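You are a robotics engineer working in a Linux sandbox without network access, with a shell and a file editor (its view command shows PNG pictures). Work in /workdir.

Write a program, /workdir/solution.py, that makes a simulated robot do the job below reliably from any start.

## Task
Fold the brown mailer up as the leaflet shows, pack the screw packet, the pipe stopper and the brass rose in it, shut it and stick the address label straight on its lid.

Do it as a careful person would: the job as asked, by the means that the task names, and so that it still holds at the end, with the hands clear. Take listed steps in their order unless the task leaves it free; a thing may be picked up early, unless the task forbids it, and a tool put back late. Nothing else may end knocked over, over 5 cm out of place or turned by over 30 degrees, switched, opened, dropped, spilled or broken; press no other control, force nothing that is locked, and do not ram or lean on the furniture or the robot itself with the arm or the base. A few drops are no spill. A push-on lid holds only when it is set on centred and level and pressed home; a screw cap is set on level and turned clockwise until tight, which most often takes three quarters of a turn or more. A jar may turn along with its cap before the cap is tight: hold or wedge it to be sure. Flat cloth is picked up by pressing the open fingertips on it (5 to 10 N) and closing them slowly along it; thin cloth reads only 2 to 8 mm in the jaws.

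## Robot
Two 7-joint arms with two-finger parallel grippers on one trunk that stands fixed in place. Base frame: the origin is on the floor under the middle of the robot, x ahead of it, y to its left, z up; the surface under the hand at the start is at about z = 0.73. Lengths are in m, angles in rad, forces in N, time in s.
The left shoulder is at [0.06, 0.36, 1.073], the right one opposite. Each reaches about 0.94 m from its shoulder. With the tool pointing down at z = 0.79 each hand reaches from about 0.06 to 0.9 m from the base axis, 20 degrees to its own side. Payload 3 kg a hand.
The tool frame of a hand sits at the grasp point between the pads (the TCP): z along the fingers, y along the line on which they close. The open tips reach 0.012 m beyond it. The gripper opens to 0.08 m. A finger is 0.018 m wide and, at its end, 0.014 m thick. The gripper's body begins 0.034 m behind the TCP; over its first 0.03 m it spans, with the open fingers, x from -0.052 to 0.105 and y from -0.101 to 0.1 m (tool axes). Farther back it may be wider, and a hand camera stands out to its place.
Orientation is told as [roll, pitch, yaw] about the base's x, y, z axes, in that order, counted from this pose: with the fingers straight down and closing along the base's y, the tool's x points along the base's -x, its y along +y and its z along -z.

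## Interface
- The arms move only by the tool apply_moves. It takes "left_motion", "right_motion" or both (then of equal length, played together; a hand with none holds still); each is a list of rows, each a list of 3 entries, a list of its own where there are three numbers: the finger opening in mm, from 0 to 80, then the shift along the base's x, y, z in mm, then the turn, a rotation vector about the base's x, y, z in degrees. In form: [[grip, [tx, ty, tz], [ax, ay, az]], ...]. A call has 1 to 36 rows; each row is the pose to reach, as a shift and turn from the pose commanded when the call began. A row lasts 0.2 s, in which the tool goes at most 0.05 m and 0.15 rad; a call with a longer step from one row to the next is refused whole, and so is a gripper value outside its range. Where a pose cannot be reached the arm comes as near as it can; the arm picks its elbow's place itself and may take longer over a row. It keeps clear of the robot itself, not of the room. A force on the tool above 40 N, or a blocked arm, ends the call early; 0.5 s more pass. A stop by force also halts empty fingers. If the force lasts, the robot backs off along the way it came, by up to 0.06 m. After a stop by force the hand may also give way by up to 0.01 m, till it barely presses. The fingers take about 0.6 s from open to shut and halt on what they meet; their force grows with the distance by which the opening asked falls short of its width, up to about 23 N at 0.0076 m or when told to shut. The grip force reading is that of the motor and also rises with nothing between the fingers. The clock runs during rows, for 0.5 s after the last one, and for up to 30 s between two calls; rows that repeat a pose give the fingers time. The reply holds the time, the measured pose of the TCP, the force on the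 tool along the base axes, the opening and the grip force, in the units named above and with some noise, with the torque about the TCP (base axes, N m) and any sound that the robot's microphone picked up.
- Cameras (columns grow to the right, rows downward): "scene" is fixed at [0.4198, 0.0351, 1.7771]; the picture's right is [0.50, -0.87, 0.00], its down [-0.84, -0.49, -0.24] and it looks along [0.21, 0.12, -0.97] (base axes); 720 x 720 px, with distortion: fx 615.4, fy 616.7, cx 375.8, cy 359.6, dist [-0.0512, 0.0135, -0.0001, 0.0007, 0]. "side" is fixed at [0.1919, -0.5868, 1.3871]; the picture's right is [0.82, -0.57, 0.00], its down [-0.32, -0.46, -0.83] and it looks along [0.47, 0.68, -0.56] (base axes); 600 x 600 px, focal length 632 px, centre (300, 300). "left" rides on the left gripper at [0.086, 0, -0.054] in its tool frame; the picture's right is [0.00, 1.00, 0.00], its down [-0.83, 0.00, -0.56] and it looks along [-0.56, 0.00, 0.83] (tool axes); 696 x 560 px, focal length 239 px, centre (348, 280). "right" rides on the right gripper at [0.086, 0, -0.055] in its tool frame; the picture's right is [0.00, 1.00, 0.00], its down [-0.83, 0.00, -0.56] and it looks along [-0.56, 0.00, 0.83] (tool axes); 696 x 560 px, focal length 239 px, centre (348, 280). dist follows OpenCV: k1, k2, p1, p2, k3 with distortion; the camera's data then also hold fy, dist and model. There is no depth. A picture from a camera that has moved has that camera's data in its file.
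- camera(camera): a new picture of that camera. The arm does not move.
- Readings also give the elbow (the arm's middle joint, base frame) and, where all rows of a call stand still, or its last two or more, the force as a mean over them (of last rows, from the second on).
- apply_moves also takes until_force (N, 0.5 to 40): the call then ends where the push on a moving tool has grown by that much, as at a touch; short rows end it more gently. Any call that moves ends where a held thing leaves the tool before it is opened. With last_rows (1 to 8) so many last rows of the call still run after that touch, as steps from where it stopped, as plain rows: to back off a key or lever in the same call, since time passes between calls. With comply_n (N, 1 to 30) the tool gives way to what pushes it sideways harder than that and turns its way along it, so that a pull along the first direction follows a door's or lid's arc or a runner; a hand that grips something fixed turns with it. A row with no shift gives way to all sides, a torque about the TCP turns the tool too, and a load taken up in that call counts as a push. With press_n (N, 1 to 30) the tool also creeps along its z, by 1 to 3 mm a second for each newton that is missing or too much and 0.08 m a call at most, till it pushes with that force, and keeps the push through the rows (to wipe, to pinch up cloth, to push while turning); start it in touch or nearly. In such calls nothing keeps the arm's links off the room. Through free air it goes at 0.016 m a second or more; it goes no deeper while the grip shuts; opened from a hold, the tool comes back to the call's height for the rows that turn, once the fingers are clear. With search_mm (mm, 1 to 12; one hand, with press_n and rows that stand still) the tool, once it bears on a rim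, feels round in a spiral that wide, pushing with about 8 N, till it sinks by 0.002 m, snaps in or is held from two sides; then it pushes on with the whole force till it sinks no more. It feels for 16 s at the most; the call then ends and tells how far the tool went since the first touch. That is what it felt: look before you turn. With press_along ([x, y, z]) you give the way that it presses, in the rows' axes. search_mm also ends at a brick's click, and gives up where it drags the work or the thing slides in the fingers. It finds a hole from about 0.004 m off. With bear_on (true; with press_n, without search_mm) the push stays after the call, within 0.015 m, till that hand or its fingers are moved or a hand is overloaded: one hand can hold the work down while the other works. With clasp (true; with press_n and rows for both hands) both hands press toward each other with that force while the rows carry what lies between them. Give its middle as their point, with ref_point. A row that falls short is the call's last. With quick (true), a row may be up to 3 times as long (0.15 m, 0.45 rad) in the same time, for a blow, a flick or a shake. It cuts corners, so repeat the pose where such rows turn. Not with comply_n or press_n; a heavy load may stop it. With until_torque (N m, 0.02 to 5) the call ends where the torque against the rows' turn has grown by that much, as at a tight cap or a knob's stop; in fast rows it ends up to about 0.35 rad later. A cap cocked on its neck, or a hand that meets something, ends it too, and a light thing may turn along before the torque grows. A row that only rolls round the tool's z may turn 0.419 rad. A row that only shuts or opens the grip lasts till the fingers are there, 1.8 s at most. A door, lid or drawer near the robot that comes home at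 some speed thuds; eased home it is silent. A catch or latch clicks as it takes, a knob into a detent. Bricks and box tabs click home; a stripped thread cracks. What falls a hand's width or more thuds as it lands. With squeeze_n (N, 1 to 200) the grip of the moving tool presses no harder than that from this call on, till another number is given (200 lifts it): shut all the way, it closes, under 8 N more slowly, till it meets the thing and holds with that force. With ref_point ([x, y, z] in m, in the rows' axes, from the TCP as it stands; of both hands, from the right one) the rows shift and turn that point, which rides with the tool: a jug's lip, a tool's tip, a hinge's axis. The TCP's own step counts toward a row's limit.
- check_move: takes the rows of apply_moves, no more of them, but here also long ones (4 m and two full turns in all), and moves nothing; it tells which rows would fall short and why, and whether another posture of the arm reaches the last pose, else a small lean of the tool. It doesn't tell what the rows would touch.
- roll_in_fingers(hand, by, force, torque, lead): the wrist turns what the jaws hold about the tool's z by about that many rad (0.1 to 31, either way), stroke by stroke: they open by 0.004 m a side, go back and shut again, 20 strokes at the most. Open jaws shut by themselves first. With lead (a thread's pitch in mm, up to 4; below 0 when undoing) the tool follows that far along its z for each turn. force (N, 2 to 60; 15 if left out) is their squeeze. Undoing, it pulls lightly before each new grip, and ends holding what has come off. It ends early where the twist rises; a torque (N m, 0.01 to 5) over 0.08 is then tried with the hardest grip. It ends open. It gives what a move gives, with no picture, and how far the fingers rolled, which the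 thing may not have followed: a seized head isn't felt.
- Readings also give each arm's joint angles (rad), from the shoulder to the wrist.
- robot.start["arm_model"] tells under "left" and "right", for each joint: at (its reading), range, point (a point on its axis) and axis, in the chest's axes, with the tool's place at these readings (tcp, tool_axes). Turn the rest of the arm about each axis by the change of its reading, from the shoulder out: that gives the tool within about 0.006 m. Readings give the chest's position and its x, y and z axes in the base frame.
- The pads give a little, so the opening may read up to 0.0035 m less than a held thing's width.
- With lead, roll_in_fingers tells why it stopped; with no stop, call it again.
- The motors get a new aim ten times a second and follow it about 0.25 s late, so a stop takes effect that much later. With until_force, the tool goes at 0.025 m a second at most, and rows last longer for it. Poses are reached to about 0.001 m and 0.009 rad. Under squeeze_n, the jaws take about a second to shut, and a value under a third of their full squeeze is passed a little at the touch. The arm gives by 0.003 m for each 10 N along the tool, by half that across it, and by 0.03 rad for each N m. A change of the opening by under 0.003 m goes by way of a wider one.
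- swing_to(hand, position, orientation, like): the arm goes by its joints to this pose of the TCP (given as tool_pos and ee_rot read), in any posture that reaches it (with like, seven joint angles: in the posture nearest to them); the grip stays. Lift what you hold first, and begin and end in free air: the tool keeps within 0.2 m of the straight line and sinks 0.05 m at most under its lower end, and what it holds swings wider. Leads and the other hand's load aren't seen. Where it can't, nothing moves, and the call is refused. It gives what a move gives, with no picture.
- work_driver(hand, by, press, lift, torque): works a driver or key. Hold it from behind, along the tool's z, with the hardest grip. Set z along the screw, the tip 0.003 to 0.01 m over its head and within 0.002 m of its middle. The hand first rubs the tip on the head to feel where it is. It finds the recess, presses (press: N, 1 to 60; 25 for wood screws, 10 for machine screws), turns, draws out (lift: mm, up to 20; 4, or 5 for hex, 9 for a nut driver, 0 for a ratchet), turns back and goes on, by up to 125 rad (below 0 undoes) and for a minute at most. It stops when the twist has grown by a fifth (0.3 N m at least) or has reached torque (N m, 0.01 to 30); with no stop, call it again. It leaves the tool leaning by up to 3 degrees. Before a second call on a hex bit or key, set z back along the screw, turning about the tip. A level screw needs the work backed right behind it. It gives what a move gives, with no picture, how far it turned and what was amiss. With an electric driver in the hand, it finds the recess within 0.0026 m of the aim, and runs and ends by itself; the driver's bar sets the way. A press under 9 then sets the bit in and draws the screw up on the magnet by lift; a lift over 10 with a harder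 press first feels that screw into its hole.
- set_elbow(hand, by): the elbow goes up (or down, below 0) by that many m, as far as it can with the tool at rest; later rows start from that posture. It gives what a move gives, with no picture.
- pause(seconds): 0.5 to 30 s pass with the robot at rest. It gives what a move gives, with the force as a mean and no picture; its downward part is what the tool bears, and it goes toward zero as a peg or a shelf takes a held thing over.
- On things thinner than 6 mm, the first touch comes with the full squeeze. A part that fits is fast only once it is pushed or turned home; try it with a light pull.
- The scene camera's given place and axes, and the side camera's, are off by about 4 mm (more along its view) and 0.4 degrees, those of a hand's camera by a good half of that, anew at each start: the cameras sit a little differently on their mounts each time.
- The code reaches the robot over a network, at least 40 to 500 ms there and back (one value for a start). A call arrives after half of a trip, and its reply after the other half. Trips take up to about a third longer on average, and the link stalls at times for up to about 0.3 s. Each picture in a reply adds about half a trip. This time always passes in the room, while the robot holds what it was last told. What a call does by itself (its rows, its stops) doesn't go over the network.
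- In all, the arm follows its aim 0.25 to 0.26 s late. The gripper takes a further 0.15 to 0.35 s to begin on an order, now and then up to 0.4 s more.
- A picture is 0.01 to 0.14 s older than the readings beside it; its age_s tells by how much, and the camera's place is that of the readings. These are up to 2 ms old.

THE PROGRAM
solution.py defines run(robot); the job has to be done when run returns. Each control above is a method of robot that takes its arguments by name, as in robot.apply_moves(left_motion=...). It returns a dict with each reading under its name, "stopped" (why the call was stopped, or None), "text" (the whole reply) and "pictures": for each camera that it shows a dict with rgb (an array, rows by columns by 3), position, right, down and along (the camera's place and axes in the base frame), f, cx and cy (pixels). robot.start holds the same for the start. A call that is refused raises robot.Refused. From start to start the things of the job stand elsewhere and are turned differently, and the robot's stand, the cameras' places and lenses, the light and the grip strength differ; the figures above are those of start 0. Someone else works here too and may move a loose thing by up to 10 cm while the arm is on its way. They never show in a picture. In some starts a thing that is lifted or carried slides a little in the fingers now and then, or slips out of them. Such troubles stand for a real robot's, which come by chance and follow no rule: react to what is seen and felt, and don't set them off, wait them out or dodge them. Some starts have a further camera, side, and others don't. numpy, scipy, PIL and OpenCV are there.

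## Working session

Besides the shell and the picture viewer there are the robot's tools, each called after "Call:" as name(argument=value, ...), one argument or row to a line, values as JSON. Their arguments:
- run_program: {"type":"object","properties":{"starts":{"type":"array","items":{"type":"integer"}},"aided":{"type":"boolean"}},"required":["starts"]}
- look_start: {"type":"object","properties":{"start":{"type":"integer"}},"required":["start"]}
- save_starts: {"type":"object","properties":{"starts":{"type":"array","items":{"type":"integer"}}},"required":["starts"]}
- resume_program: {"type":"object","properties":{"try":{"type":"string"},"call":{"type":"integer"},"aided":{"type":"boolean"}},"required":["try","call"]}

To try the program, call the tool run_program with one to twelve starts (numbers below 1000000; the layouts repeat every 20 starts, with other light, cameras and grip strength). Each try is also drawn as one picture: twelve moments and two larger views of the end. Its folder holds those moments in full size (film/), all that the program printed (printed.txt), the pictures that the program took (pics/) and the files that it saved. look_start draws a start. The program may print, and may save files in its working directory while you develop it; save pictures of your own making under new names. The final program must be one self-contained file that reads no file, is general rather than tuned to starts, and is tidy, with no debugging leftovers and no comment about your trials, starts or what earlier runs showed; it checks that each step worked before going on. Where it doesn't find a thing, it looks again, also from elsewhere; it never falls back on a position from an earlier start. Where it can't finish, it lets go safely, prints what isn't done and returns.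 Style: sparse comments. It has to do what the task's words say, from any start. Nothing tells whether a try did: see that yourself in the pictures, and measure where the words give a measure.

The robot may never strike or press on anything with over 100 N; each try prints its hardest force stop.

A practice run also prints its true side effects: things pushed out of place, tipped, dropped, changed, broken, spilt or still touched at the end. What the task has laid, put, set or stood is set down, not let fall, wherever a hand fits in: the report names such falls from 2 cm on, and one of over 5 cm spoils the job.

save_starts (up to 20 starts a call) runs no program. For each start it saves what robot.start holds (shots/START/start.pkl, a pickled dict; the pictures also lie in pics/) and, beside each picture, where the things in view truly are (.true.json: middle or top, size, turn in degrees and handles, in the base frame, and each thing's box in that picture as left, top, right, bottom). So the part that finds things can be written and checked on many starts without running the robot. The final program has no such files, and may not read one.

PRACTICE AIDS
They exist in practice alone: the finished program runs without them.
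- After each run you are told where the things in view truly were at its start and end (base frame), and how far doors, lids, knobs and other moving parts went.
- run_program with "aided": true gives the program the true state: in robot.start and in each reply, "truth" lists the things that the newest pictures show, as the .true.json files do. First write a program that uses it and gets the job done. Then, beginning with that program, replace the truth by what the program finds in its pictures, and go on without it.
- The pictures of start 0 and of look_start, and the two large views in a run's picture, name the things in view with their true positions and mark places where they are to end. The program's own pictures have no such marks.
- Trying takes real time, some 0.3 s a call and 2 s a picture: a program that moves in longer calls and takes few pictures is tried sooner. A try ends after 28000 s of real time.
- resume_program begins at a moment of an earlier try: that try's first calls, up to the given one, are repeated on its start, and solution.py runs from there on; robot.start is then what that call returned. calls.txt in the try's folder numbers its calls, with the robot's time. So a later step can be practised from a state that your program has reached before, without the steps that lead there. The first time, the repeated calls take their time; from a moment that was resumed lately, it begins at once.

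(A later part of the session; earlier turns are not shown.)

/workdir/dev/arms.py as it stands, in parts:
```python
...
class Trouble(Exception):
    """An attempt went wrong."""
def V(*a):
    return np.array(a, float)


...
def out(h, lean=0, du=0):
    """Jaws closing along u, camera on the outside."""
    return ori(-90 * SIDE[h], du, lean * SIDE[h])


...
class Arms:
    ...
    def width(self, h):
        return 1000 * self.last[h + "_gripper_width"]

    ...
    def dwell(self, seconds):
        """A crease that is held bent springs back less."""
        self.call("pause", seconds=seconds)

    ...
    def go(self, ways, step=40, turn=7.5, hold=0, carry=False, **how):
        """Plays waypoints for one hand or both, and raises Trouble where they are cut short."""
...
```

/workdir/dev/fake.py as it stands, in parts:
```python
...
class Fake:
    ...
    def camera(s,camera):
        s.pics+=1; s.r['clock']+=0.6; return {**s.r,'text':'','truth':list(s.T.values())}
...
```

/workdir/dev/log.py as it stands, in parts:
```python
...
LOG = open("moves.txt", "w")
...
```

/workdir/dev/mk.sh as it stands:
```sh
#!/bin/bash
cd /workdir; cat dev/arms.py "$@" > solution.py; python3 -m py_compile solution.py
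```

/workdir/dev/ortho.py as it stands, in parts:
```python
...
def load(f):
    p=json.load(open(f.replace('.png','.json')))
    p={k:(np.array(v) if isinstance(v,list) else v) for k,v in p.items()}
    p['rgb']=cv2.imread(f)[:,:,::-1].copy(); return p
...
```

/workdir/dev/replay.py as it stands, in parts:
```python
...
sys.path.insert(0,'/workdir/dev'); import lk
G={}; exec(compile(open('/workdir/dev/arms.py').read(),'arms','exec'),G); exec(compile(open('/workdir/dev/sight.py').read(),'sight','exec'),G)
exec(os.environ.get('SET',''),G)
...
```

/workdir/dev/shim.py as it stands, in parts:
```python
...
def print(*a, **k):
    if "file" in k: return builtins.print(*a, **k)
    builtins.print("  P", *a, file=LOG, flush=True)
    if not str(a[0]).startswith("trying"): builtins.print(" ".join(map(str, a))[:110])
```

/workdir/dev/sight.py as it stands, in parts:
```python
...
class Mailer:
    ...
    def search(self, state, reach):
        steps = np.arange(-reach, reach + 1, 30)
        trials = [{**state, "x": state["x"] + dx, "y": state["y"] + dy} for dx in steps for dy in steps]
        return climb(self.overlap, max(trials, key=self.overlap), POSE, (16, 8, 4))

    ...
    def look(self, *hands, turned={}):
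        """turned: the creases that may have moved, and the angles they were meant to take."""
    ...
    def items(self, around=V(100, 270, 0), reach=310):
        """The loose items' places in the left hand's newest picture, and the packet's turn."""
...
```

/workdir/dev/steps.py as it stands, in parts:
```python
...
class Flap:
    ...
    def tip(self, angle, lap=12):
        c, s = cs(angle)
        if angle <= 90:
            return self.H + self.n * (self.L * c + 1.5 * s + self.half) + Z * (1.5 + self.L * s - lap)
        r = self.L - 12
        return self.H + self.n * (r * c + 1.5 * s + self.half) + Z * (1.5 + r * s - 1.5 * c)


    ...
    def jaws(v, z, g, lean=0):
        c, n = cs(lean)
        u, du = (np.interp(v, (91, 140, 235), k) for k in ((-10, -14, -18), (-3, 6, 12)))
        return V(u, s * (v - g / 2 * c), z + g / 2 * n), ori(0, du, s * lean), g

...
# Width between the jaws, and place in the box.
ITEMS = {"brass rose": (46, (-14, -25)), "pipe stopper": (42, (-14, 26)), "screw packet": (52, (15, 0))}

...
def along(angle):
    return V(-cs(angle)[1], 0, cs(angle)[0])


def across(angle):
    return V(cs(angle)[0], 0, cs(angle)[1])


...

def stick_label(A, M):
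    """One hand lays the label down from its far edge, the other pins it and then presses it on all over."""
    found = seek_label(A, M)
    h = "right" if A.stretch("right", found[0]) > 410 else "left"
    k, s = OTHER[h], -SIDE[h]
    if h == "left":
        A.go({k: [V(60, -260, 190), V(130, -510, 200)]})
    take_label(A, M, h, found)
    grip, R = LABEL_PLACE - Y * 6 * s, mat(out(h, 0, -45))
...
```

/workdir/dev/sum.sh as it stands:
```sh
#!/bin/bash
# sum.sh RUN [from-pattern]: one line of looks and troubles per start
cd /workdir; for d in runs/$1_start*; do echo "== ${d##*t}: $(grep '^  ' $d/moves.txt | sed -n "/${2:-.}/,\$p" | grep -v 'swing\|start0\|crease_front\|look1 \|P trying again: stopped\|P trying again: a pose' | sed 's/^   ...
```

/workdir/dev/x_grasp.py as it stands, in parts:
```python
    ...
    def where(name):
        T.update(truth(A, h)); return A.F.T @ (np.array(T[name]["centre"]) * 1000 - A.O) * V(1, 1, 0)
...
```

```bash
cd /workdir; python3 - <<'E'
import pickle,glob,re
fs=[]
for run in ['089_start100','090_start130','090_start131','090_start138']:
    txt=open(f'runs/{run}/moves.txt').read(); k=int(re.findall(r'  look(\d+) shut',txt)[0])
    f=f'runs/{run}/look{k:02d}.pkl'; d=pickle.load(open(f,'rb')); T=d['truth']; a=d['after']; fs.append(f)
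    print(run,{n:round(a[n],1) for n in ('lid','back wall','tuck flap')},{n[13:]:round(t['now']) for n,t in T.items() if 'now' in t and ('lid' in n or 'tuck' in n)})
    print('   ',[re.search(r'\|R (\[.*?\] d\[.*?\] F\[.*?\] w\d+)',l)[1] for l in txt.split('\nshut\n')[1].split('\n') if l.startswith('shut:') and '|R' in l])
import sys; sys.path.insert(0,'dev'); import lk,cv2,numpy as np
cv2.imwrite('pics/a.png',np.hstack([cv2.resize(lk.load(f)['pics']['right']['rgb'][250:490,230:450,::-1],None,fx=1.8,fy=1.8) for f in fs]))
E
```

```text
089_start100 {'lid': np.float64(7.2), 'back wall': np.float64(87.5), 'tuck flap': np.float64(41.4)} {'right lid wing': 91, 'left lid wing': 92}
    ['[46.8,-8.7,175.8] d[1,1,-1] F[1,0,0] w80', '[14.1,-7.7,120.2] d[0,0,-1] F[-1,0,2] w80', '[51.2,-8.4,207.3] d[1,0,0] F[0,-1,0] w43', '[14.0,-7.2,156.8] d[0,0,-1] F[0,0,4] w43']
090_start130 {'lid': np.float64(6.1), 'back wall': np.float64(85.9), 'tuck flap': np.float64(-5.3)} {'left lid wing': 90, 'right lid wing': 89}
    ['[45.7,-8.8,174.2] d[2,1,1] F[0,2,0] w80', '[10.4,-8.2,119.9] d[2,0,-1] F[0,-1,2] w80', '[50.4,-7.2,206.8] d[0,-1,1] F[0,0,0] w44', '[13.7,-7.7,156.5] d[0,0,-1] F[0,-1,5] w44']
090_start131 {'lid': np.float64(6.5), 'back wall': np.float64(86.7), 'tuck flap': np.float64(43.4)} {'right lid wing': 92, 'left lid wing': 91}
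    ['[48.2,-8.3,175.0] d[0,0,0] F[-1,1,0] w80', '[10.9,-7.7,120.0] d[0,0,-1] F[-1,-1,2] w80', '[48.8,-8.0,207.7] d[1,0,0] F[-1,0,1] w44', '[19.3,-8.0,156.9] d[0,0,-1] F[0,2,2] w44']
090_start138 {'lid': np.float64(7.6), 'back wall': np.float64(87.9), 'tuck flap': np.float64(86.4)} {'right lid wing': 91, 'left lid wing': 90}
    ['[46.1,-7.1,176.8] d[2,-1,-2] F[0,0,1] w80', '[15.0,-8.9,119.9] d[0,1,-1] F[0,1,2] w80', '[51.9,-8.1,208.4] d[1,0,-1] F[1,0,-1] w44', '[15.5,-7.7,155.3] d[-1,0,0] F[1,-1,1] w44']
```

View /workdir/pics/a.png

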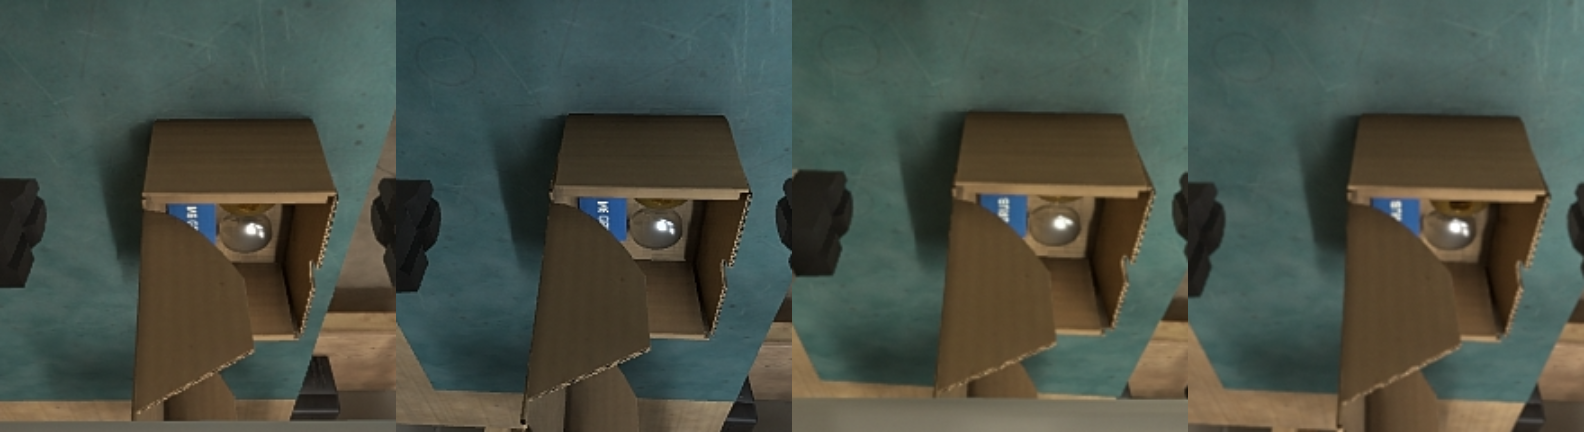

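```bash
cd /workdir; cat > dev/ed.py <<'E'
def sub(f,a,b):
    f='/workdir/dev/'+f+'.py'; s=open(f).read(); assert s.count(a)==1,(f,a,s.count(a)); open(f,'w').write(s.replace(a,b))
E
cd dev; python3 - <<'E'
from ed import sub
sub('steps','''    A.go({h: jaws(91, 42, 62, 30)}, step=5, hold=1)
    A.go({h: [jaws(91, *w) for w in ((38, 62, 21), (32, 56, 15), (28, 50, 10), (25, 43, 5))]}, step=4, hold=1)
    A.go({h: [jaws(91, 24, g) for g in (37, 31, 25, 19)]}, step=4, hold=2)
''','''    A.go({h: jaws(91, 45, 56, 30)}, step=5, hold=1)
    A.go({h: [jaws(91, *w) for w in ((41, 54, 21), (36, 49, 15), (32, 43, 10), (28, 37, 5))]}, step=4, hold=1)
    A.go({h: [jaws(91, 24, g) for g in (31, 31, 25, 19)]}, step=4, hold=2)
''')
sub('steps','''    A.go({h: (V(-12, 85 * s, 24), None, 0)}, hold=12)
''','''    A.go({h: (V(-12, 85 * s, 24), None, 0)}, hold=12)
    if A.width(h) > 20:
        raise Trouble("the inner wall has jammed")
''')
sub('steps','''    tip = lambda t: hinge + 99.7 * along(lid) + 52.5 * along(t) + 1.5 * across(t)
    palm = lambda t: (tip(t) + V(15, 0, -46), out(h), 80)
    finger = lambda t: (tip(t) + X * np.interp(t, (60, 86), (32, 39)), out(h), 44)
''','''    on_tuck = lambda t, r: hinge + 99.7 * along(lid) + r * along(t) + 1.5 * across(t)
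    palm = lambda t: (on_tuck(t, 52.5) + V(15, 0, -46), out(h), 80)
    finger = lambda t: (on_tuck(t, 45 + t / 20) + X * 36, out(h), 44)
''')
sub('steps','''    p, o, g = finger(38)
    A.go({h: [palm(t) for t in (70, 55, 40)] + [V(33, -8, 218), (p + Z * 17, o, g), p + Z * 5]}, step=15)
''','''    A.dwell(3)
    p, o, g = finger(8)
    A.go({h: [palm(t) for t in (70, 55, 40)] + [V(33, -8, 220), (p + Z * 17, o, g), p + Z * 5]}, step=15)
''')
sub('steps','''[finger(t) for t in range(38, 91, 6)]''','''[finger(t) for t in range(8, 91, 6)]''')
sub('log','''        print(s.replace(", ", ","), *extra, file=LOG)''','''        print(s.replace(", ", ","), *extra, file=LOG)
        if where.startswith("shut:") and k.get("step") in (6, 15):
            T = {t["name"]: t for t in A.robot.camera(camera="left").get("truth", [])}
            print("  T", where, *[T.get("brown mailer " + n, {}).get("now") for n in ("lid", "tuck flap")], file=LOG)''')
E
cd ..; bash dev/mk.sh dev/sight.py dev/steps.py dev/log.py; bash dev/sum.sh 090 'pack brass' 40 | sed 's/pack //g; s/ c2//g; s/brass rose/R/g; s/pipe stopper/S/g; s/screw packet/P/g; s/  label //g; s/stick_label/L/g; s/, /,/g' | cut -c1-330
```

```text
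== 121: R mis0.15|R|S|S|P|P|P|Gl llw92|Gr rlw89|shut l91 tf85|([-73.0,24.5],-1.5) ([-73,24,0],-2,0)|L|([-70.5,24.0],-1.0) ([-73,24,0],-2,0)|L|([0.0,0.0],-2.0) ([1,0,3],-2,33)|L l91|([-1.5,0.0],-1.5) ([-1,2,0],-1,3)|([-1.5,0.0],-1.5) ([-1,2,0],-1,3)|([-1.5,0.0],-1.5) ([-1,2,0],-1,3)|  P done|
== 124: R mis0.09|R|S|S|P|P|P|Gl bw89 llw91|Gr rlw89|shut l88 tf94|None ([11,21,0],-2,0)|L|([9.5,21.5],-1.5) ([11,21,0],-2,0)|L|([11.5,21.5],-2.25) ([11,21,0],-2,0)|L|([1.5,0.0],0.5) ([1,0,1],0,35)|L l88|([-2.5,0.0],0.0) ([-2,-1,0],-1,3)|([-2.5,0.0],0.0) ([-2,-1,0],-1,3)|([-2.5,0.0],0.0) ([-2,-1,0],-1,3)|  P done|
== 125: R|R|S|S|P|P|P|Gl llw89|Gr rlw92|shut l91 tf85|([-14.5,25.5],0.0) ([-14,25,0],-1,0)|L|([-13.0,26.0],-1.0) ([-14,25,0],-1,0)|L|([-1.0,2.0],0.0) ([-1,1,0],-1,47)|L l91|([-1.0,-2.5],-0.25) ([-1,-2,0],-2,3)|([-1.0,-2.5],-0.25) ([-1,-2,0],-2,3)|([-1.0,-2.5],-0.25) ([-1,-2,0],-2,3)|  P done|
== 126: R|R|S|S|P|P|P|P|P|P|Gl llw89|Gr fw84 rlw89 d[4,0,1]|shut l93 tf78|([10.0,24.5],-1.75) ([9,24,0],-1,0)|L|([11.0,24.5],-0.75) ([9,24,0],-1,0)|L|([-2.5,-1.0],1.0) ([1,0,7],1,9)|L l88|([1.5,1.5],1.5) ([2,2,0],1,3)|([1.5,1.5],1.5) ([2,2,0],1,3)|([1.5,1.5],1.5) ([2,2,0],1,3)|  P done|
== 127: R|R|S|S|P|P|P|Gl llw91|Gr rlw89|shut l91 tf95|([-20.0,21.5],-3.0) ([-19,22,0],-2,0)|L|([-19.0,21.0],-1.75) ([-19,22,0],-2,0)|L|([2.5,1.5],2.5) ([1,2,-2],2,46)|L l88|([-1.0,-4.0],0.0) ([0,0,0],-1,3)|([-1.0,-4.0],0.0) ([0,0,0],-1,3)|([-1.0,-4.0],0.0) ([0,0,0],-1,3)|  P done|
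== 129: R|R|S|S|P|P|P|Gl llw89 d[4,-4,-3]|Gr rlw90|shut l88 tf100|([13.5,27.0],-1.0) ([13,27,0],0,0)|L|([14.5,27.5],1.0) ([13,27,0],0,0)|L|([1.0,0.0],1.0) ([0,1,3],1,33)|L l88|([-0.5,1.0],-0.25) ([-2,1,0],0,3)|([-0.5,1.0],-0.25) ([-2,1,0],0,3)|([-0.5,1.0],-0.25) ([-2,1,0],0,3)|  P done|
== 130: R mis0.12|R|S|S|P|P|P|Gl llw88|Gr rlw89|  ! shut:1135 row 22 (r hand) 48 N  [[14,-8,157]]|shut l6 tf-5|shut l91 tf69|None ([-23,25,0],-1,0)|L|([-22.0,24.0],-1.25) ([-23,25,0],-1,0)|L|([-20.0,24.0],-2.0) ([-23,25,0],-1,0)|L|([1.0,-1.0],-0.5) ([0,0,-1],1,46)|L l88 d[3,-5,0]|([-1.5,-1.0],0.5) ([-2,1,0],1,3)|([-1.5,-1.0],0.5
== 131: R mis0.09|R|S|S|P|P|P|Gl llw89|Gr rlw92 d[5,3,3]|  ! shut:1135 row 22 (r hand) 45 N  [[19,-8,157]]|shut l6 tf43|shut l88 tf106|([-28.0,21.0],-2.5) ([-28,20,0],-3,0)|L|([-26.5,21.0],-2.5) ([-28,20,0],-3,0)|L|([1.5,0.0],1.25) ([1,-1,1],0,37)|L l91|([-2.5,-2.0],0.25) ([-3,0,0],0,3)|([-2.5,-2.0],0.25) ([-3,0,0],0,3)|([-2.5,-
== 133: 
== 135: R mis0.13|R|S|S|P|P|P|Gl llw90|Gr rlw91 d[5,1,1]|shut l88 tf78|None ([-65,27,0],-1,0)|L|([-65.5,26.0],-1.0) ([-65,27,0],-1,0)|L|([-62.0,27.5],1.5) ([-65,27,0],-1,0)|L|([1.5,-2.0],-2.0) ([0,-2,2],-2,33)|L l91|([-2.0,-2.0],0.0) ([-2,1,0],0,3)|([-2.0,-2.0],0.0) ([-2,1,0],0,3)|([-2.0,-2.0],0.0) ([-2,1,0],0,3)|  P done|
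== 136: R|R|R|S|S|P|P|P|P|P|P|Gl llw87|Gr rlw90|shut l91 tf85|([-20.0,26.5],-1.5) ([-20,26,0],-2,0)|L|([-19.0,26.5],-1.75) ([-20,26,0],-2,0)|L|([0.0,-1.0],-0.5) ([-1,-1,3],0,31)|L l88 d[3,-4,0]|([-3.0,0.0],0.0) ([-3,1,0],-1,3)|([-3.0,0.0],0.0) ([-3,1,0],-1,3)|([-3.0,0.0],0.0) ([-3,1,0],-1,3)|  P done|
== 138: R|R|S|S|P|P|P|Gl llw89|Gr rlw90|  ! shut:1135 row 22 (r hand) 46 N  [[15,-8,155]]|shut l8 tf86|shut l89 tf107|None ([-26,23,0],-1,0)|L|([-26.0,21.5],-1.5) ([-26,23,0],-1,0)|L|([-24.5,22.0],-0.75) ([-26,23,0],-1,0)|L|([-0.5,-1.0],0.0) ([-1,0,1],0,44)|L l91|([-2.0,-1.0],0.0) ([-3,1,0],0,3)|([-2.0,-1.0],0.0) ([-3,1,0],0,3)|
```

Call:
run_program(
  starts=[153,150,151,158,140,142,143,148,152,154,157,159],
  aided=true,
)

```text
start 153: the program ran to its end; ended at 960 s after 358 calls; force stops 0; side effects: none; picture: runs/091_start153/film.png
truly, at the start (base frame, m): brown mailer middle [0.488, 0.031, 0.743], turned -90.0 degrees; screw packet middle [0.611, 0.221, 0.75], turned 19.0 degrees; brown mailer inside top [0.492, 0.031, 0.745], turned -90.0 degrees; pipe stopper middle [0.652, 0.309, 0.75], turned 41.0 degrees; brass rose middle [0.507, 0.372, 0.75], turned 41.0 degrees; address label middle [0.542, -0.269, 0.817], turned -90.0 degrees; label feeder middle [0.603, -0.269, 0.779], turned -90.0 degrees; brown mailer right back ear middle [0.567, -0.077, 0.743], turned to 0.0 degrees (shut 90.0, open 0.0); brown mailer right inner wall middle [0.487, -0.152, 0.743], turned to -0.0 degrees (shut 90.0, open 0.0); brown mailer right wall top middle [0.488, -0.12, 0.743], turned to -0.0 degrees (shut 90.0, open 0.0); brown mailer right outer wall middle [0.488, -0.087, 0.743], turned to 0.0 degrees (shut 90.0, open 0.0); brown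 mailer left inner wall middle [0.488, 0.214, 0.743], turned to -0.0 degrees (shut 90.0, open 0.0); brown mailer right lid wing middle [0.648, -0.068, 0.743], turned to 0.0 degrees (shut 90.0, open 0.0); brown mailer left wall top middle [0.488, 0.182, 0.743], turned to -0.0 degrees (shut 90.0, open 0.0); brown mailer left outer wall middle [0.488, 0.149, 0.743], turned to 0.0 degrees (shut 90.0, open 0.0); brown mailer right front ear middle [0.408, -0.077, 0.743], turned to -0.0 degrees (shut 90.0, open 0.0)
truly, at the end (base frame, m): brown mailer middle [0.491, 0.042, 0.743], turned -90.0 degrees; screw packet middle [0.519, 0.041, 0.753], turned 91.0 degrees; brown mailer inside top [0.495, 0.042, 0.745], turned -90.0 degrees; pipe stopper middle [0.475, 0.069, 0.753], turned 100.0 degrees; brass rose middle [0.478, 0.013, 0.753], turned 90.0 degrees; address label middle [0.493, 0.02, 0.802], turned -91.0 degrees; brown mailer right wall top middle [0.491, -0.043, 0.802], turned to 90.5 degrees (shut 90.0, open 0.0); brown mailer left wall top middle [0.49, 0.127, 0.803], turned to 89.9 degrees (shut 90.0, open 0.0); brown mailer right outer wall middle [0.491, -0.047, 0.773], turned to 89.5 degrees (shut 90.0, open 0.0); brown mailer right back ear middle [0.52, -0.043, 0.771], turned to 89.4 degrees (shut 90.0, open 0.0); brown mailer right lid wing middle [0.493, -0.034, 0.779], turned to 92.0 degrees (shut 90.0, open 0.0); brown mailer right inner wall middle [0.491, -0.04, 0.774], turned to 88.8 degrees (shut 90.0, open 0.0); brown mailer left outer wall middle [0.49, 0.13, 0.773], turned to 89.5 degrees (shut 90.0, open 0.0); brown mailer left back ear middle [0.519, 0.127, 0.771], turned to 89.4 degrees (shut 90.0, open 0.0); brown mailer right front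 ear middle [0.459, -0.044, 0.774], turned to 89.4 degrees (shut 90.0, open 0.0); brown mailer left lid wing middle [0.492, 0.119, 0.779], turned to 89.9 degrees (shut 90.0, open 0.0)
truly, parts that move: brown mailer right back ear turns from 90 (shut) to 0 (open) degrees: 0 at the start, -24.3 to 149.8 on the way, 89.4 at the end; brown mailer right inner wall turns from 90 (shut) to 0 (open) degrees: -0 at the start, -0 to 110.8 on the way, 88.8 at the end; brown mailer right wall top turns from 90 (shut) to 0 (open) degrees: -0 at the start, -0.9 to 106.4 on the way, 90.5 at the end; brown mailer right outer wall turns from 90 (shut) to 0 (open) degrees: 0 at the start, -0.2 to 90.4 on the way, 89.5 at the end; brown mailer left inner wall turns from 90 (shut) to 0 (open) degrees: -0 at the start, -10.5 to 109.8 on the way, 89.4 at the end; brown mailer right lid wing turns from 90 (shut) to 0 (open) degrees: 0 at the start, 0 to 168.4 on the way, 92 at the end; brown mailer left wall top turns from 90 (shut) to 0 (open) degrees: -0 at the start, -0.9 to 103.3 on the way, 89.9 at the end; brown mailer left outer wall turns from 90 (shut) to 0 (open) degrees: 0 at the start, -0.5 to 90.4 on the way, 89.5 at the end
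done

start 150: the program ran to its end; ended at 822 s after 328 calls; force stops 0; side effects: none; picture: runs/091_start150/film.png
truly, at the start (base frame, m): brown mailer middle [0.488, 0.01, 0.743], turned -90.0 degrees; screw packet middle [0.753, 0.315, 0.75], turned -5.0 degrees; brown mailer inside top [0.492, 0.01, 0.745], turned -90.0 degrees; pipe stopper middle [0.421, 0.323, 0.75], turned -71.0 degrees; brass rose middle [0.544, 0.34, 0.75], turned 174.0 degrees; address label middle [0.543, -0.29, 0.817], turned -90.0 degrees; brown mailer right outer wall middle [0.488, -0.108, 0.743], turned to 0.0 degrees (shut 90.0, open 0.0); brown mailer right wall top middle [0.488, -0.141, 0.743], turned to -0.0 degrees (shut 90.0, open 0.0); brown mailer right front ear middle [0.408, -0.097, 0.743], turned to -0.0 degrees (shut 90.0, open 0.0); brown mailer right back ear middle [0.568, -0.097, 0.743], turned to 0.0 degrees (shut 90.0, open 0.0); brown mailer right inner wall middle [0.488, -0.173, 0.743], turned to -0.0 degrees (shut 90.0, open 0.0); brown mailer front wall middle [0.407, 0.01, 0.743], turned to 0.0 degrees (shut 90.0, open 0.0); brown mailer back wall middle [0.569, 0.01, 0.743], turned to -0.0 degrees (shut 90.0, open 0.0); teal job board middle [0.563, 0.01, 0.736], turned -90.0 degrees; brown mailer left inner wall middle [0.488, 0.193, 0.743], turned to -0.0 degrees (shut 90.0, open 0.0); brown mailer right lid wing middle [0.649, -0.088, 0.743], turned to 0.0 degrees (shut 90.0, open 0.0)
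truly, at the end (base frame, m): brown mailer middle [0.512, 0.017, 0.743], turned -90.0 degrees; screw packet middle [0.542, 0.018, 0.753], turned 90.0 degrees; brown mailer inside top [0.516, 0.017, 0.745], turned -90.0 degrees; pipe stopper middle [0.501, 0.045, 0.753], turned -22.0 degrees; address label middle [0.509, -0.004, 0.802], turned -89.0 degrees; brown mailer right wall top middle [0.512, -0.068, 0.803], turned to 89.6 degrees (shut 90.0, open 0.0); brown mailer left wall top middle [0.513, 0.102, 0.803], turned to 89.0 degrees (shut 90.0, open 0.0); brown mailer right outer wall middle [0.512, -0.072, 0.773], turned to 89.5 degrees (shut 90.0, open 0.0); brown mailer right back ear middle [0.54, -0.068, 0.771], turned to 89.4 degrees (shut 90.0, open 0.0); brown mailer right lid wing middle [0.513, -0.061, 0.779], turned to 89.0 degrees (shut 90.0, open 0.0); brown mailer right inner wall middle [0.512, -0.065, 0.774], turned to 89.7 degrees (shut 90.0, open 0.0); brown mailer left outer wall middle [0.513, 0.105, 0.773], turned to 89.5 degrees (shut 90.0, open 0.0); brown mailer right front ear middle [0.479, -0.068, 0.774], turned to 89.4 degrees (shut 90.0, open 0.0); brown mailer left back ear middle [0.541, 0.102, 0.771], turned to 89.4 degrees (shut 90.0, open 0.0); brown mailer left lid wing middle [0.514, 0.094, 0.779], turned to 89.0 degrees (shut 90.0, open 0.0); brown mailer left inner wall middle [0.513, 0.098, 0.774], turned to 90.3 degrees (shut 90.0, open 0.0)
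truly, parts that move: brown mailer right outer wall turns from 90 (shut) to 0 (open) degrees: 0 at the start, -0.2 to 90.4 on the way, 89.5 at the end; brown mailer right wall top turns from 90 (shut) to 0 (open) degrees: -0 at the start, -0.8 to 98.9 on the way, 89.6 at the end; brown mailer right front ear turns from 90 (shut) to 0 (open) degrees: -0 at the start, -26.8 to 158.4 on the way, 89.4 at the end; brown mailer right back ear turns from 90 (shut) to 0 (open) degrees: 0 at the start, -23.2 to 150.5 on the way, 89.4 at the end; brown mailer right inner wall turns from 90 (shut) to 0 (open) degrees: -0 at the start, -0 to 109.1 on the way, 89.7 at the end; brown mailer front wall turns from 90 (shut) to 0 (open) degrees: 0 at the start, 0 to 147.7 on the way, 83.6 at the end; brown mailer back wall turns from 90 (shut) to 0 (open) degrees: -0 at the start, -0.1 to 146.3 on the way, 91 at the end; brown mailer left inner wall turns from 90 (shut) to 0 (open) degrees: -0 at the start, -9.3 to 112.6 on the way, 90.3 at the end
done

start 151: the program ran to its end; ended at 899 s after 360 calls; force stops 0; side effects: none; picture: runs/091_start151/film.png
truly, at the start (base frame, m): brown mailer middle [0.443, -0.021, 0.743], turned -82.0 degrees; screw packet middle [0.692, 0.189, 0.75], turned -159.0 degrees; brown mailer inside top [0.447, -0.02, 0.745], turned -82.0 degrees; pipe stopper middle [0.531, 0.294, 0.75], turned 165.0 degrees; brass rose middle [0.606, 0.294, 0.75], turned -167.0 degrees; address label middle [0.496, -0.386, 0.817], turned -90.0 degrees; brown mailer left inner wall middle [0.419, 0.161, 0.743], turned to -0.0 degrees (shut 90.0, open 0.0); brown mailer left wall top middle [0.423, 0.129, 0.743], turned to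 -0.0 degrees (shut 90.0, open 0.0); brown mailer left back ear middle [0.507, 0.096, 0.743], turned to 0.0 degrees (shut 90.0, open 0.0); brown mailer left outer wall middle [0.427, 0.096, 0.743], turned to 0.0 degrees (shut 90.0, open 0.0); brown mailer left lid wing middle [0.589, 0.098, 0.743], turned to 0.0 degrees (shut 90.0, open 0.0); brown mailer right back ear middle [0.536, -0.117, 0.743], turned to 0.0 degrees (shut 90.0, open 0.0); brown mailer right wall top middle [0.463, -0.17, 0.743], turned to -0.0 degrees (shut 90.0, open 0.0); brown mailer right inner wall middle [0.467, -0.202, 0.743], turned to -0.0 degrees (shut 90.0, open 0.0); brown mailer right outer wall middle [0.458, -0.138, 0.743], turned to 0.0 degrees (shut 90.0, open 0.0); brown mailer left front ear middle [0.35, 0.075, 0.743], turned to -0.0 degrees (shut 90.0, open 0.0)
truly, at the end (base frame, m): brown mailer middle [0.459, -0.073, 0.743], turned -88.0 degrees; screw packet middle [0.488, -0.071, 0.753], turned -88.0 degrees; brown mailer inside top [0.463, -0.073, 0.745], turned -88.0 degrees; pipe stopper middle [0.447, -0.047, 0.753], turned -144.0 degrees; brass rose middle [0.448, -0.099, 0.753], turned -113.0 degrees; address label middle [0.457, -0.095, 0.802], turned -88.0 degrees; brown mailer right wall top middle [0.462, -0.158, 0.803], turned to 88.9 degrees (shut 90.0, open 0.0); brown mailer left wall top middle [0.456, 0.012, 0.803], turned to 87.2 degrees (shut 90.0, open 0.0); brown mailer right outer wall middle [0.462, -0.161, 0.773], turned to 89.5 degrees (shut 90.0, open 0.0); brown mailer right back ear middle [0.49, -0.157, 0.771], turned to 89.5 degrees (shut 90.0, open 0.0); brown mailer left outer wall middle [0.456, 0.016, 0.773], turned to 89.5 degrees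 (shut 90.0, open 0.0); brown mailer right lid wing middle [0.463, -0.149, 0.779], turned to 91.6 degrees (shut 90.0, open 0.0); brown mailer right inner wall middle [0.462, -0.154, 0.774], turned to 90.4 degrees (shut 90.0, open 0.0); brown mailer left back ear middle [0.484, 0.013, 0.771], turned to 89.5 degrees (shut 90.0, open 0.0); brown mailer left inner wall middle [0.456, 0.009, 0.774], turned to 92.1 degrees (shut 90.0, open 0.0); brown mailer left lid wing middle [0.457, 0.004, 0.779], turned to 91.6 degrees (shut 90.0, open 0.0)
truly, parts that move: brown mailer left inner wall turns from 90 (shut) to 0 (open) degrees: -0 at the start, -0 to 131.3 on the way, 92.1 at the end; brown mailer left wall top turns from 90 (shut) to 0 (open) degrees: -0 at the start, -0.8 to 91 on the way, 87.2 at the end; brown mailer left back ear turns from 90 (shut) to 0 (open) degrees: 0 at the start, -25.9 to 149.6 on the way, 89.5 at the end; brown mailer left outer wall turns from 90 (shut) to 0 (open) degrees: 0 at the start, -0.4 to 90.5 on the way, 89.5 at the end; brown mailer left lid wing turns from 90 (shut) to 0 (open) degrees: 0 at the start, 0 to 168.3 on the way, 91.6 at the end; brown mailer right back ear turns from 90 (shut) to 0 (open) degrees: 0 at the start, -25.9 to 149.2 on the way, 89.5 at the end; brown mailer right wall top turns from 90 (shut) to 0 (open) degrees: -0 at the start, -0.8 to 107.3 on the way, 88.9 at the end; brown mailer right inner wall turns from 90 (shut) to 0 (open) degrees: -0 at the start, -0.3 to 108.1 on the way, 90.4 at the end
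done

start 158: the program ran to its end; ended at 818 s after 330 calls; force stops 0; side effects: none; picture: runs/091_start158/film.png
truly, at the start (base frame, m): brown mailer middle [0.488, -0.04, 0.743], turned -90.0 degrees; screw packet middle [0.604, 0.254, 0.75], turned 134.0 degrees; brown mailer inside top [0.492, -0.04, 0.745], turned -90.0 degrees; pipe stopper middle [0.733, 0.292, 0.75], turned -91.0 degrees; brass rose middle [0.451, 0.238, 0.75], turned 162.0 degrees; address label middle [0.543, -0.34, 0.817], turned -90.0 degrees; brown mailer left inner wall middle [0.488, 0.143, 0.743], turned to -0.0 degrees (shut 90.0, open 0.0); brown mailer left wall top middle [0.488, 0.111, 0.743], turned to -0.0 degrees (shut 90.0, open 0.0); brown mailer left outer wall middle [0.488, 0.078, 0.743], turned to 0.0 degrees (shut 90.0, open 0.0); brown mailer left back ear middle [0.568, 0.068, 0.743], turned to 0.0 degrees (shut 90.0, open 0.0); brown mailer left front ear middle [0.408, 0.068, 0.743], turned to -0.0 degrees (shut 90.0, open 0.0); brown mailer right back ear middle [0.568, -0.147, 0.743], turned to 0.0 degrees (shut 90.0, open 0.0); brown mailer left lid wing middle [0.649, 0.059, 0.743], turned to 0.0 degrees (shut 90.0, open 0.0); brown mailer right lid wing middle [0.649, -0.138, 0.743], turned to 0.0 degrees (shut 90.0, open 0.0); brown mailer right outer wall middle [0.488, -0.158, 0.743], turned to 0.0 degrees (shut 90.0, open 0.0); brown mailer right wall top middle [0.488, -0.191, 0.743], turned to -0.0 degrees (shut 90.0, open 0.0)
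truly, at the end (base frame, m): brown mailer middle [0.514, -0.026, 0.743], turned -87.0 degrees; screw packet middle [0.541, -0.024, 0.753], turned -87.0 degrees; brown mailer inside top [0.518, -0.026, 0.745], turned -87.0 degrees; pipe stopper middle [0.5, 0.0, 0.753], turned 53.0 degrees; brass rose middle [0.502, -0.053, 0.753], turned -147.0 degrees; address label middle [0.514, -0.047, 0.802], turned -88.0 degrees; brown mailer right wall top middle [0.519, -0.112, 0.803], turned to 89.9 degrees (shut 90.0, open 0.0); brown mailer left wall top middle [0.51, 0.059, 0.803], turned to 88.4 degrees (shut 90.0, open 0.0); brown mailer right outer wall middle [0.519, -0.115, 0.773], turned to 89.5 degrees (shut 90.0, open 0.0); brown mailer right back ear middle [0.547, -0.11, 0.771], turned to 89.4 degrees (shut 90.0, open 0.0); brown mailer right lid wing middle [0.52, -0.103, 0.779], turned to 91.5 degrees (shut 90.0, open 0.0); brown mailer right inner wall middle [0.518, -0.108, 0.774], turned to 89.4 degrees (shut 90.0, open 0.0); brown mailer left outer wall middle [0.51, 0.062, 0.773], turned to 89.5 degrees (shut 90.0, open 0.0); brown mailer right front ear middle [0.486, -0.113, 0.774], turned to 89.4 degrees (shut 90.0, open 0.0); brown mailer left back ear middle [0.539, 0.06, 0.771], turned to 89.4 degrees (shut 90.0, open 0.0); brown mailer left lid wing middle [0.512, 0.05, 0.779], turned to 91.3 degrees (shut 90.0, open 0.0)
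truly, parts that move: brown mailer left inner wall turns from 90 (shut) to 0 (open) degrees: -0 at the start, -6.8 to 113.1 on the way, 90.9 at the end; brown mailer left wall top turns from 90 (shut) to 0 (open) degrees: -0 at the start, -0.8 to 113 on the way, 88.4 at the end; brown mailer left outer wall turns from 90 (shut) to 0 (open) degrees: 0 at the start, -0.2 to 90.4 on the way, 89.5 at the end; brown mailer left back ear turns from 90 (shut) to 0 (open) degrees: 0 at the start, -24.4 to 145.2 on the way, 89.4 at the end; brown mailer left front ear turns from 90 (shut) to 0 (open) degrees: -0 at the start, -26.1 to 153.5 on the way, 89.4 at the end; brown mailer right back ear turns from 90 (shut) to 0 (open) degrees: 0 at the start, -24.4 to 151 on the way, 89.4 at the end; brown mailer left lid wing turns from 90 (shut) to 0 (open) degrees: 0 at the start, 0 to 169.4 on the way, 91.3 at the end; brown mailer right lid wing turns from 90 (shut) to 0 (open) degrees: 0 at the start, 0 to 170 on the way, 91.5 at the end
done

start 140: the program ran to its end; ended at 891 s after 367 calls; force stops 0; side effects: none; picture: runs/091_start140/film.png
truly, at the start (base frame, m): brown mailer middle [0.585, -0.014, 0.743], turned -90.0 degrees; screw packet middle [0.663, 0.37, 0.75], turned 72.0 degrees; brown mailer inside top [0.589, -0.014, 0.745], turned -90.0 degrees; pipe stopper middle [0.655, 0.289, 0.75], turned -81.0 degrees; brass rose middle [0.762, 0.161, 0.75], turned -32.0 degrees; address label middle [0.639, -0.314, 0.817], turned -90.0 degrees; brown mailer right wall top middle [0.584, -0.164, 0.743], turned to -0.0 degrees (shut 90.0, open 0.0); brown mailer right inner wall middle [0.584, -0.196, 0.743], turned to -0.0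 degrees (shut 90.0, open 0.0); brown mailer right front ear middle [0.505, -0.121, 0.743], turned to -0.0 degrees (shut 90.0, open 0.0); brown mailer right outer wall middle [0.584, -0.132, 0.743], turned to 0.0 degrees (shut 90.0, open 0.0); brown mailer right back ear middle [0.664, -0.121, 0.743], turned to 0.0 degrees (shut 90.0, open 0.0); brown mailer left inner wall middle [0.585, 0.169, 0.743], turned to -0.0 degrees (shut 90.0, open 0.0); brown mailer front wall middle [0.504, -0.013, 0.743], turned to 0.0 degrees (shut 90.0, open 0.0); label feeder middle [0.7, -0.314, 0.779], turned -90.0 degrees; brown mailer left wall top middle [0.585, 0.137, 0.743], turned to -0.0 degrees (shut 90.0, open 0.0); brown mailer left front ear middle [0.506, 0.094, 0.743], turned to -0.0 degrees (shut 90.0, open 0.0)
truly, at the end (base frame, m): brown mailer middle [0.565, -0.003, 0.743], turned -88.0 degrees; screw packet middle [0.59, -0.003, 0.753], turned 92.0 degrees; brown mailer inside top [0.569, -0.002, 0.745], turned -88.0 degrees; pipe stopper middle [0.549, 0.024, 0.753], turned -21.0 degrees; brass rose middle [0.552, -0.032, 0.753], turned 17.0 degrees; address label middle [0.567, -0.023, 0.802], turned -88.0 degrees; brown mailer right wall top middle [0.567, -0.088, 0.803], turned to 88.7 degrees (shut 90.0, open 0.0); brown mailer left wall top middle [0.563, 0.083, 0.803], turned to 88.9 degrees (shut 90.0, open 0.0); brown mailer right outer wall middle [0.568, -0.091, 0.773], turned to 89.5 degrees (shut 90.0, open 0.0); brown mailer right back ear middle [0.596, -0.087, 0.771], turned to 89.4 degrees (shut 90.0, open 0.0); brown mailer right lid wing middle [0.569, -0.079, 0.779], turned to 91.2 degrees (shut 90.0, open 0.0); brown mailer right inner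 wall middle [0.567, -0.084, 0.774], turned to 90.6 degrees (shut 90.0, open 0.0); brown mailer left outer wall middle [0.562, 0.086, 0.773], turned to 89.5 degrees (shut 90.0, open 0.0); brown mailer left back ear middle [0.591, 0.083, 0.771], turned to 89.4 degrees (shut 90.0, open 0.0); brown mailer left lid wing middle [0.564, 0.075, 0.779], turned to 89.0 degrees (shut 90.0, open 0.0); brown mailer right front ear middle [0.535, -0.089, 0.774], turned to 89.4 degrees (shut 90.0, open 0.0)
truly, parts that move: brown mailer right wall top turns from 90 (shut) to 0 (open) degrees: -0 at the start, -0.9 to 112.1 on the way, 88.7 at the end; brown mailer right inner wall turns from 90 (shut) to 0 (open) degrees: -0 at the start, -0.8 to 112.3 on the way, 90.6 at the end; brown mailer right front ear turns from 90 (shut) to 0 (open) degrees: -0 at the start, -22.4 to 157.2 on the way, 89.4 at the end; brown mailer right outer wall turns from 90 (shut) to 0 (open) degrees: 0 at the start, -0.2 to 90.4 on the way, 89.5 at the end; brown mailer right back ear turns from 90 (shut) to 0 (open) degrees: 0 at the start, -25.6 to 147.8 on the way, 89.4 at the end; brown mailer left inner wall turns from 90 (shut) to 0 (open) degrees: -0 at the start, -9.5 to 108.9 on the way, 90.4 at the end; brown mailer front wall turns from 90 (shut) to 0 (open) degrees: 0 at the start, 0 to 146.2 on the way, 83.6 at the end; brown mailer left wall top turns from 90 (shut) to 0 (open) degrees: -0 at the start, -0.8 to 105.6 on the way, 88.9 at the end
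done

start 142: the program ran to its end; ended at 879 s after 344 calls; force stops 0; side effects: none; picture: runs/091_start142/film.png
truly, at the start (base frame, m): brown mailer middle [0.538, -0.14, 0.743], turned -90.0 degrees; screw packet middle [0.613, 0.215, 0.75], turned 27.0 degrees; brown mailer inside top [0.542, -0.14, 0.745], turned -90.0 degrees; pipe stopper middle [0.779, 0.132, 0.75], turned -18.0 degrees; brass rose middle [0.686, 0.204, 0.75], turned -171.0 degrees; address label middle [0.593, -0.44, 0.817], turned -90.0 degrees; brown mailer right back ear middle [0.618, -0.247, 0.743], turned to 0.0 degrees (shut 90.0, open 0.0); brown mailer right lid wing middle [0.699, -0.238, 0.743], turned to 0.0 degrees (shut 90.0, open 0.0); brown mailer right outer wall middle [0.538, -0.258, 0.743], turned to 0.0 degrees (shut 90.0, open 0.0); label feeder middle [0.654, -0.44, 0.779], turned -90.0 degrees; brown mailer right wall top middle [0.538, -0.291, 0.743], turned to -0.0 degrees (shut 90.0, open 0.0); brown mailer right inner wall middle [0.538, -0.323, 0.743], turned to -0.0 degrees (shut 90.0, open 0.0); brown mailer back wall middle [0.619, -0.14, 0.743], turned to -0.0 degrees (shut 90.0, open 0.0); brown mailer lid middle [0.699, -0.14, 0.743], turned to -0.0 degrees (shut 90.0, open 0.0); teal job board middle [0.613, -0.14, 0.736], turned -90.0 degrees; brown mailer tuck flap middle [0.774, -0.14, 0.743], turned to -0.0 degrees (shut 90.0, open 0.0)
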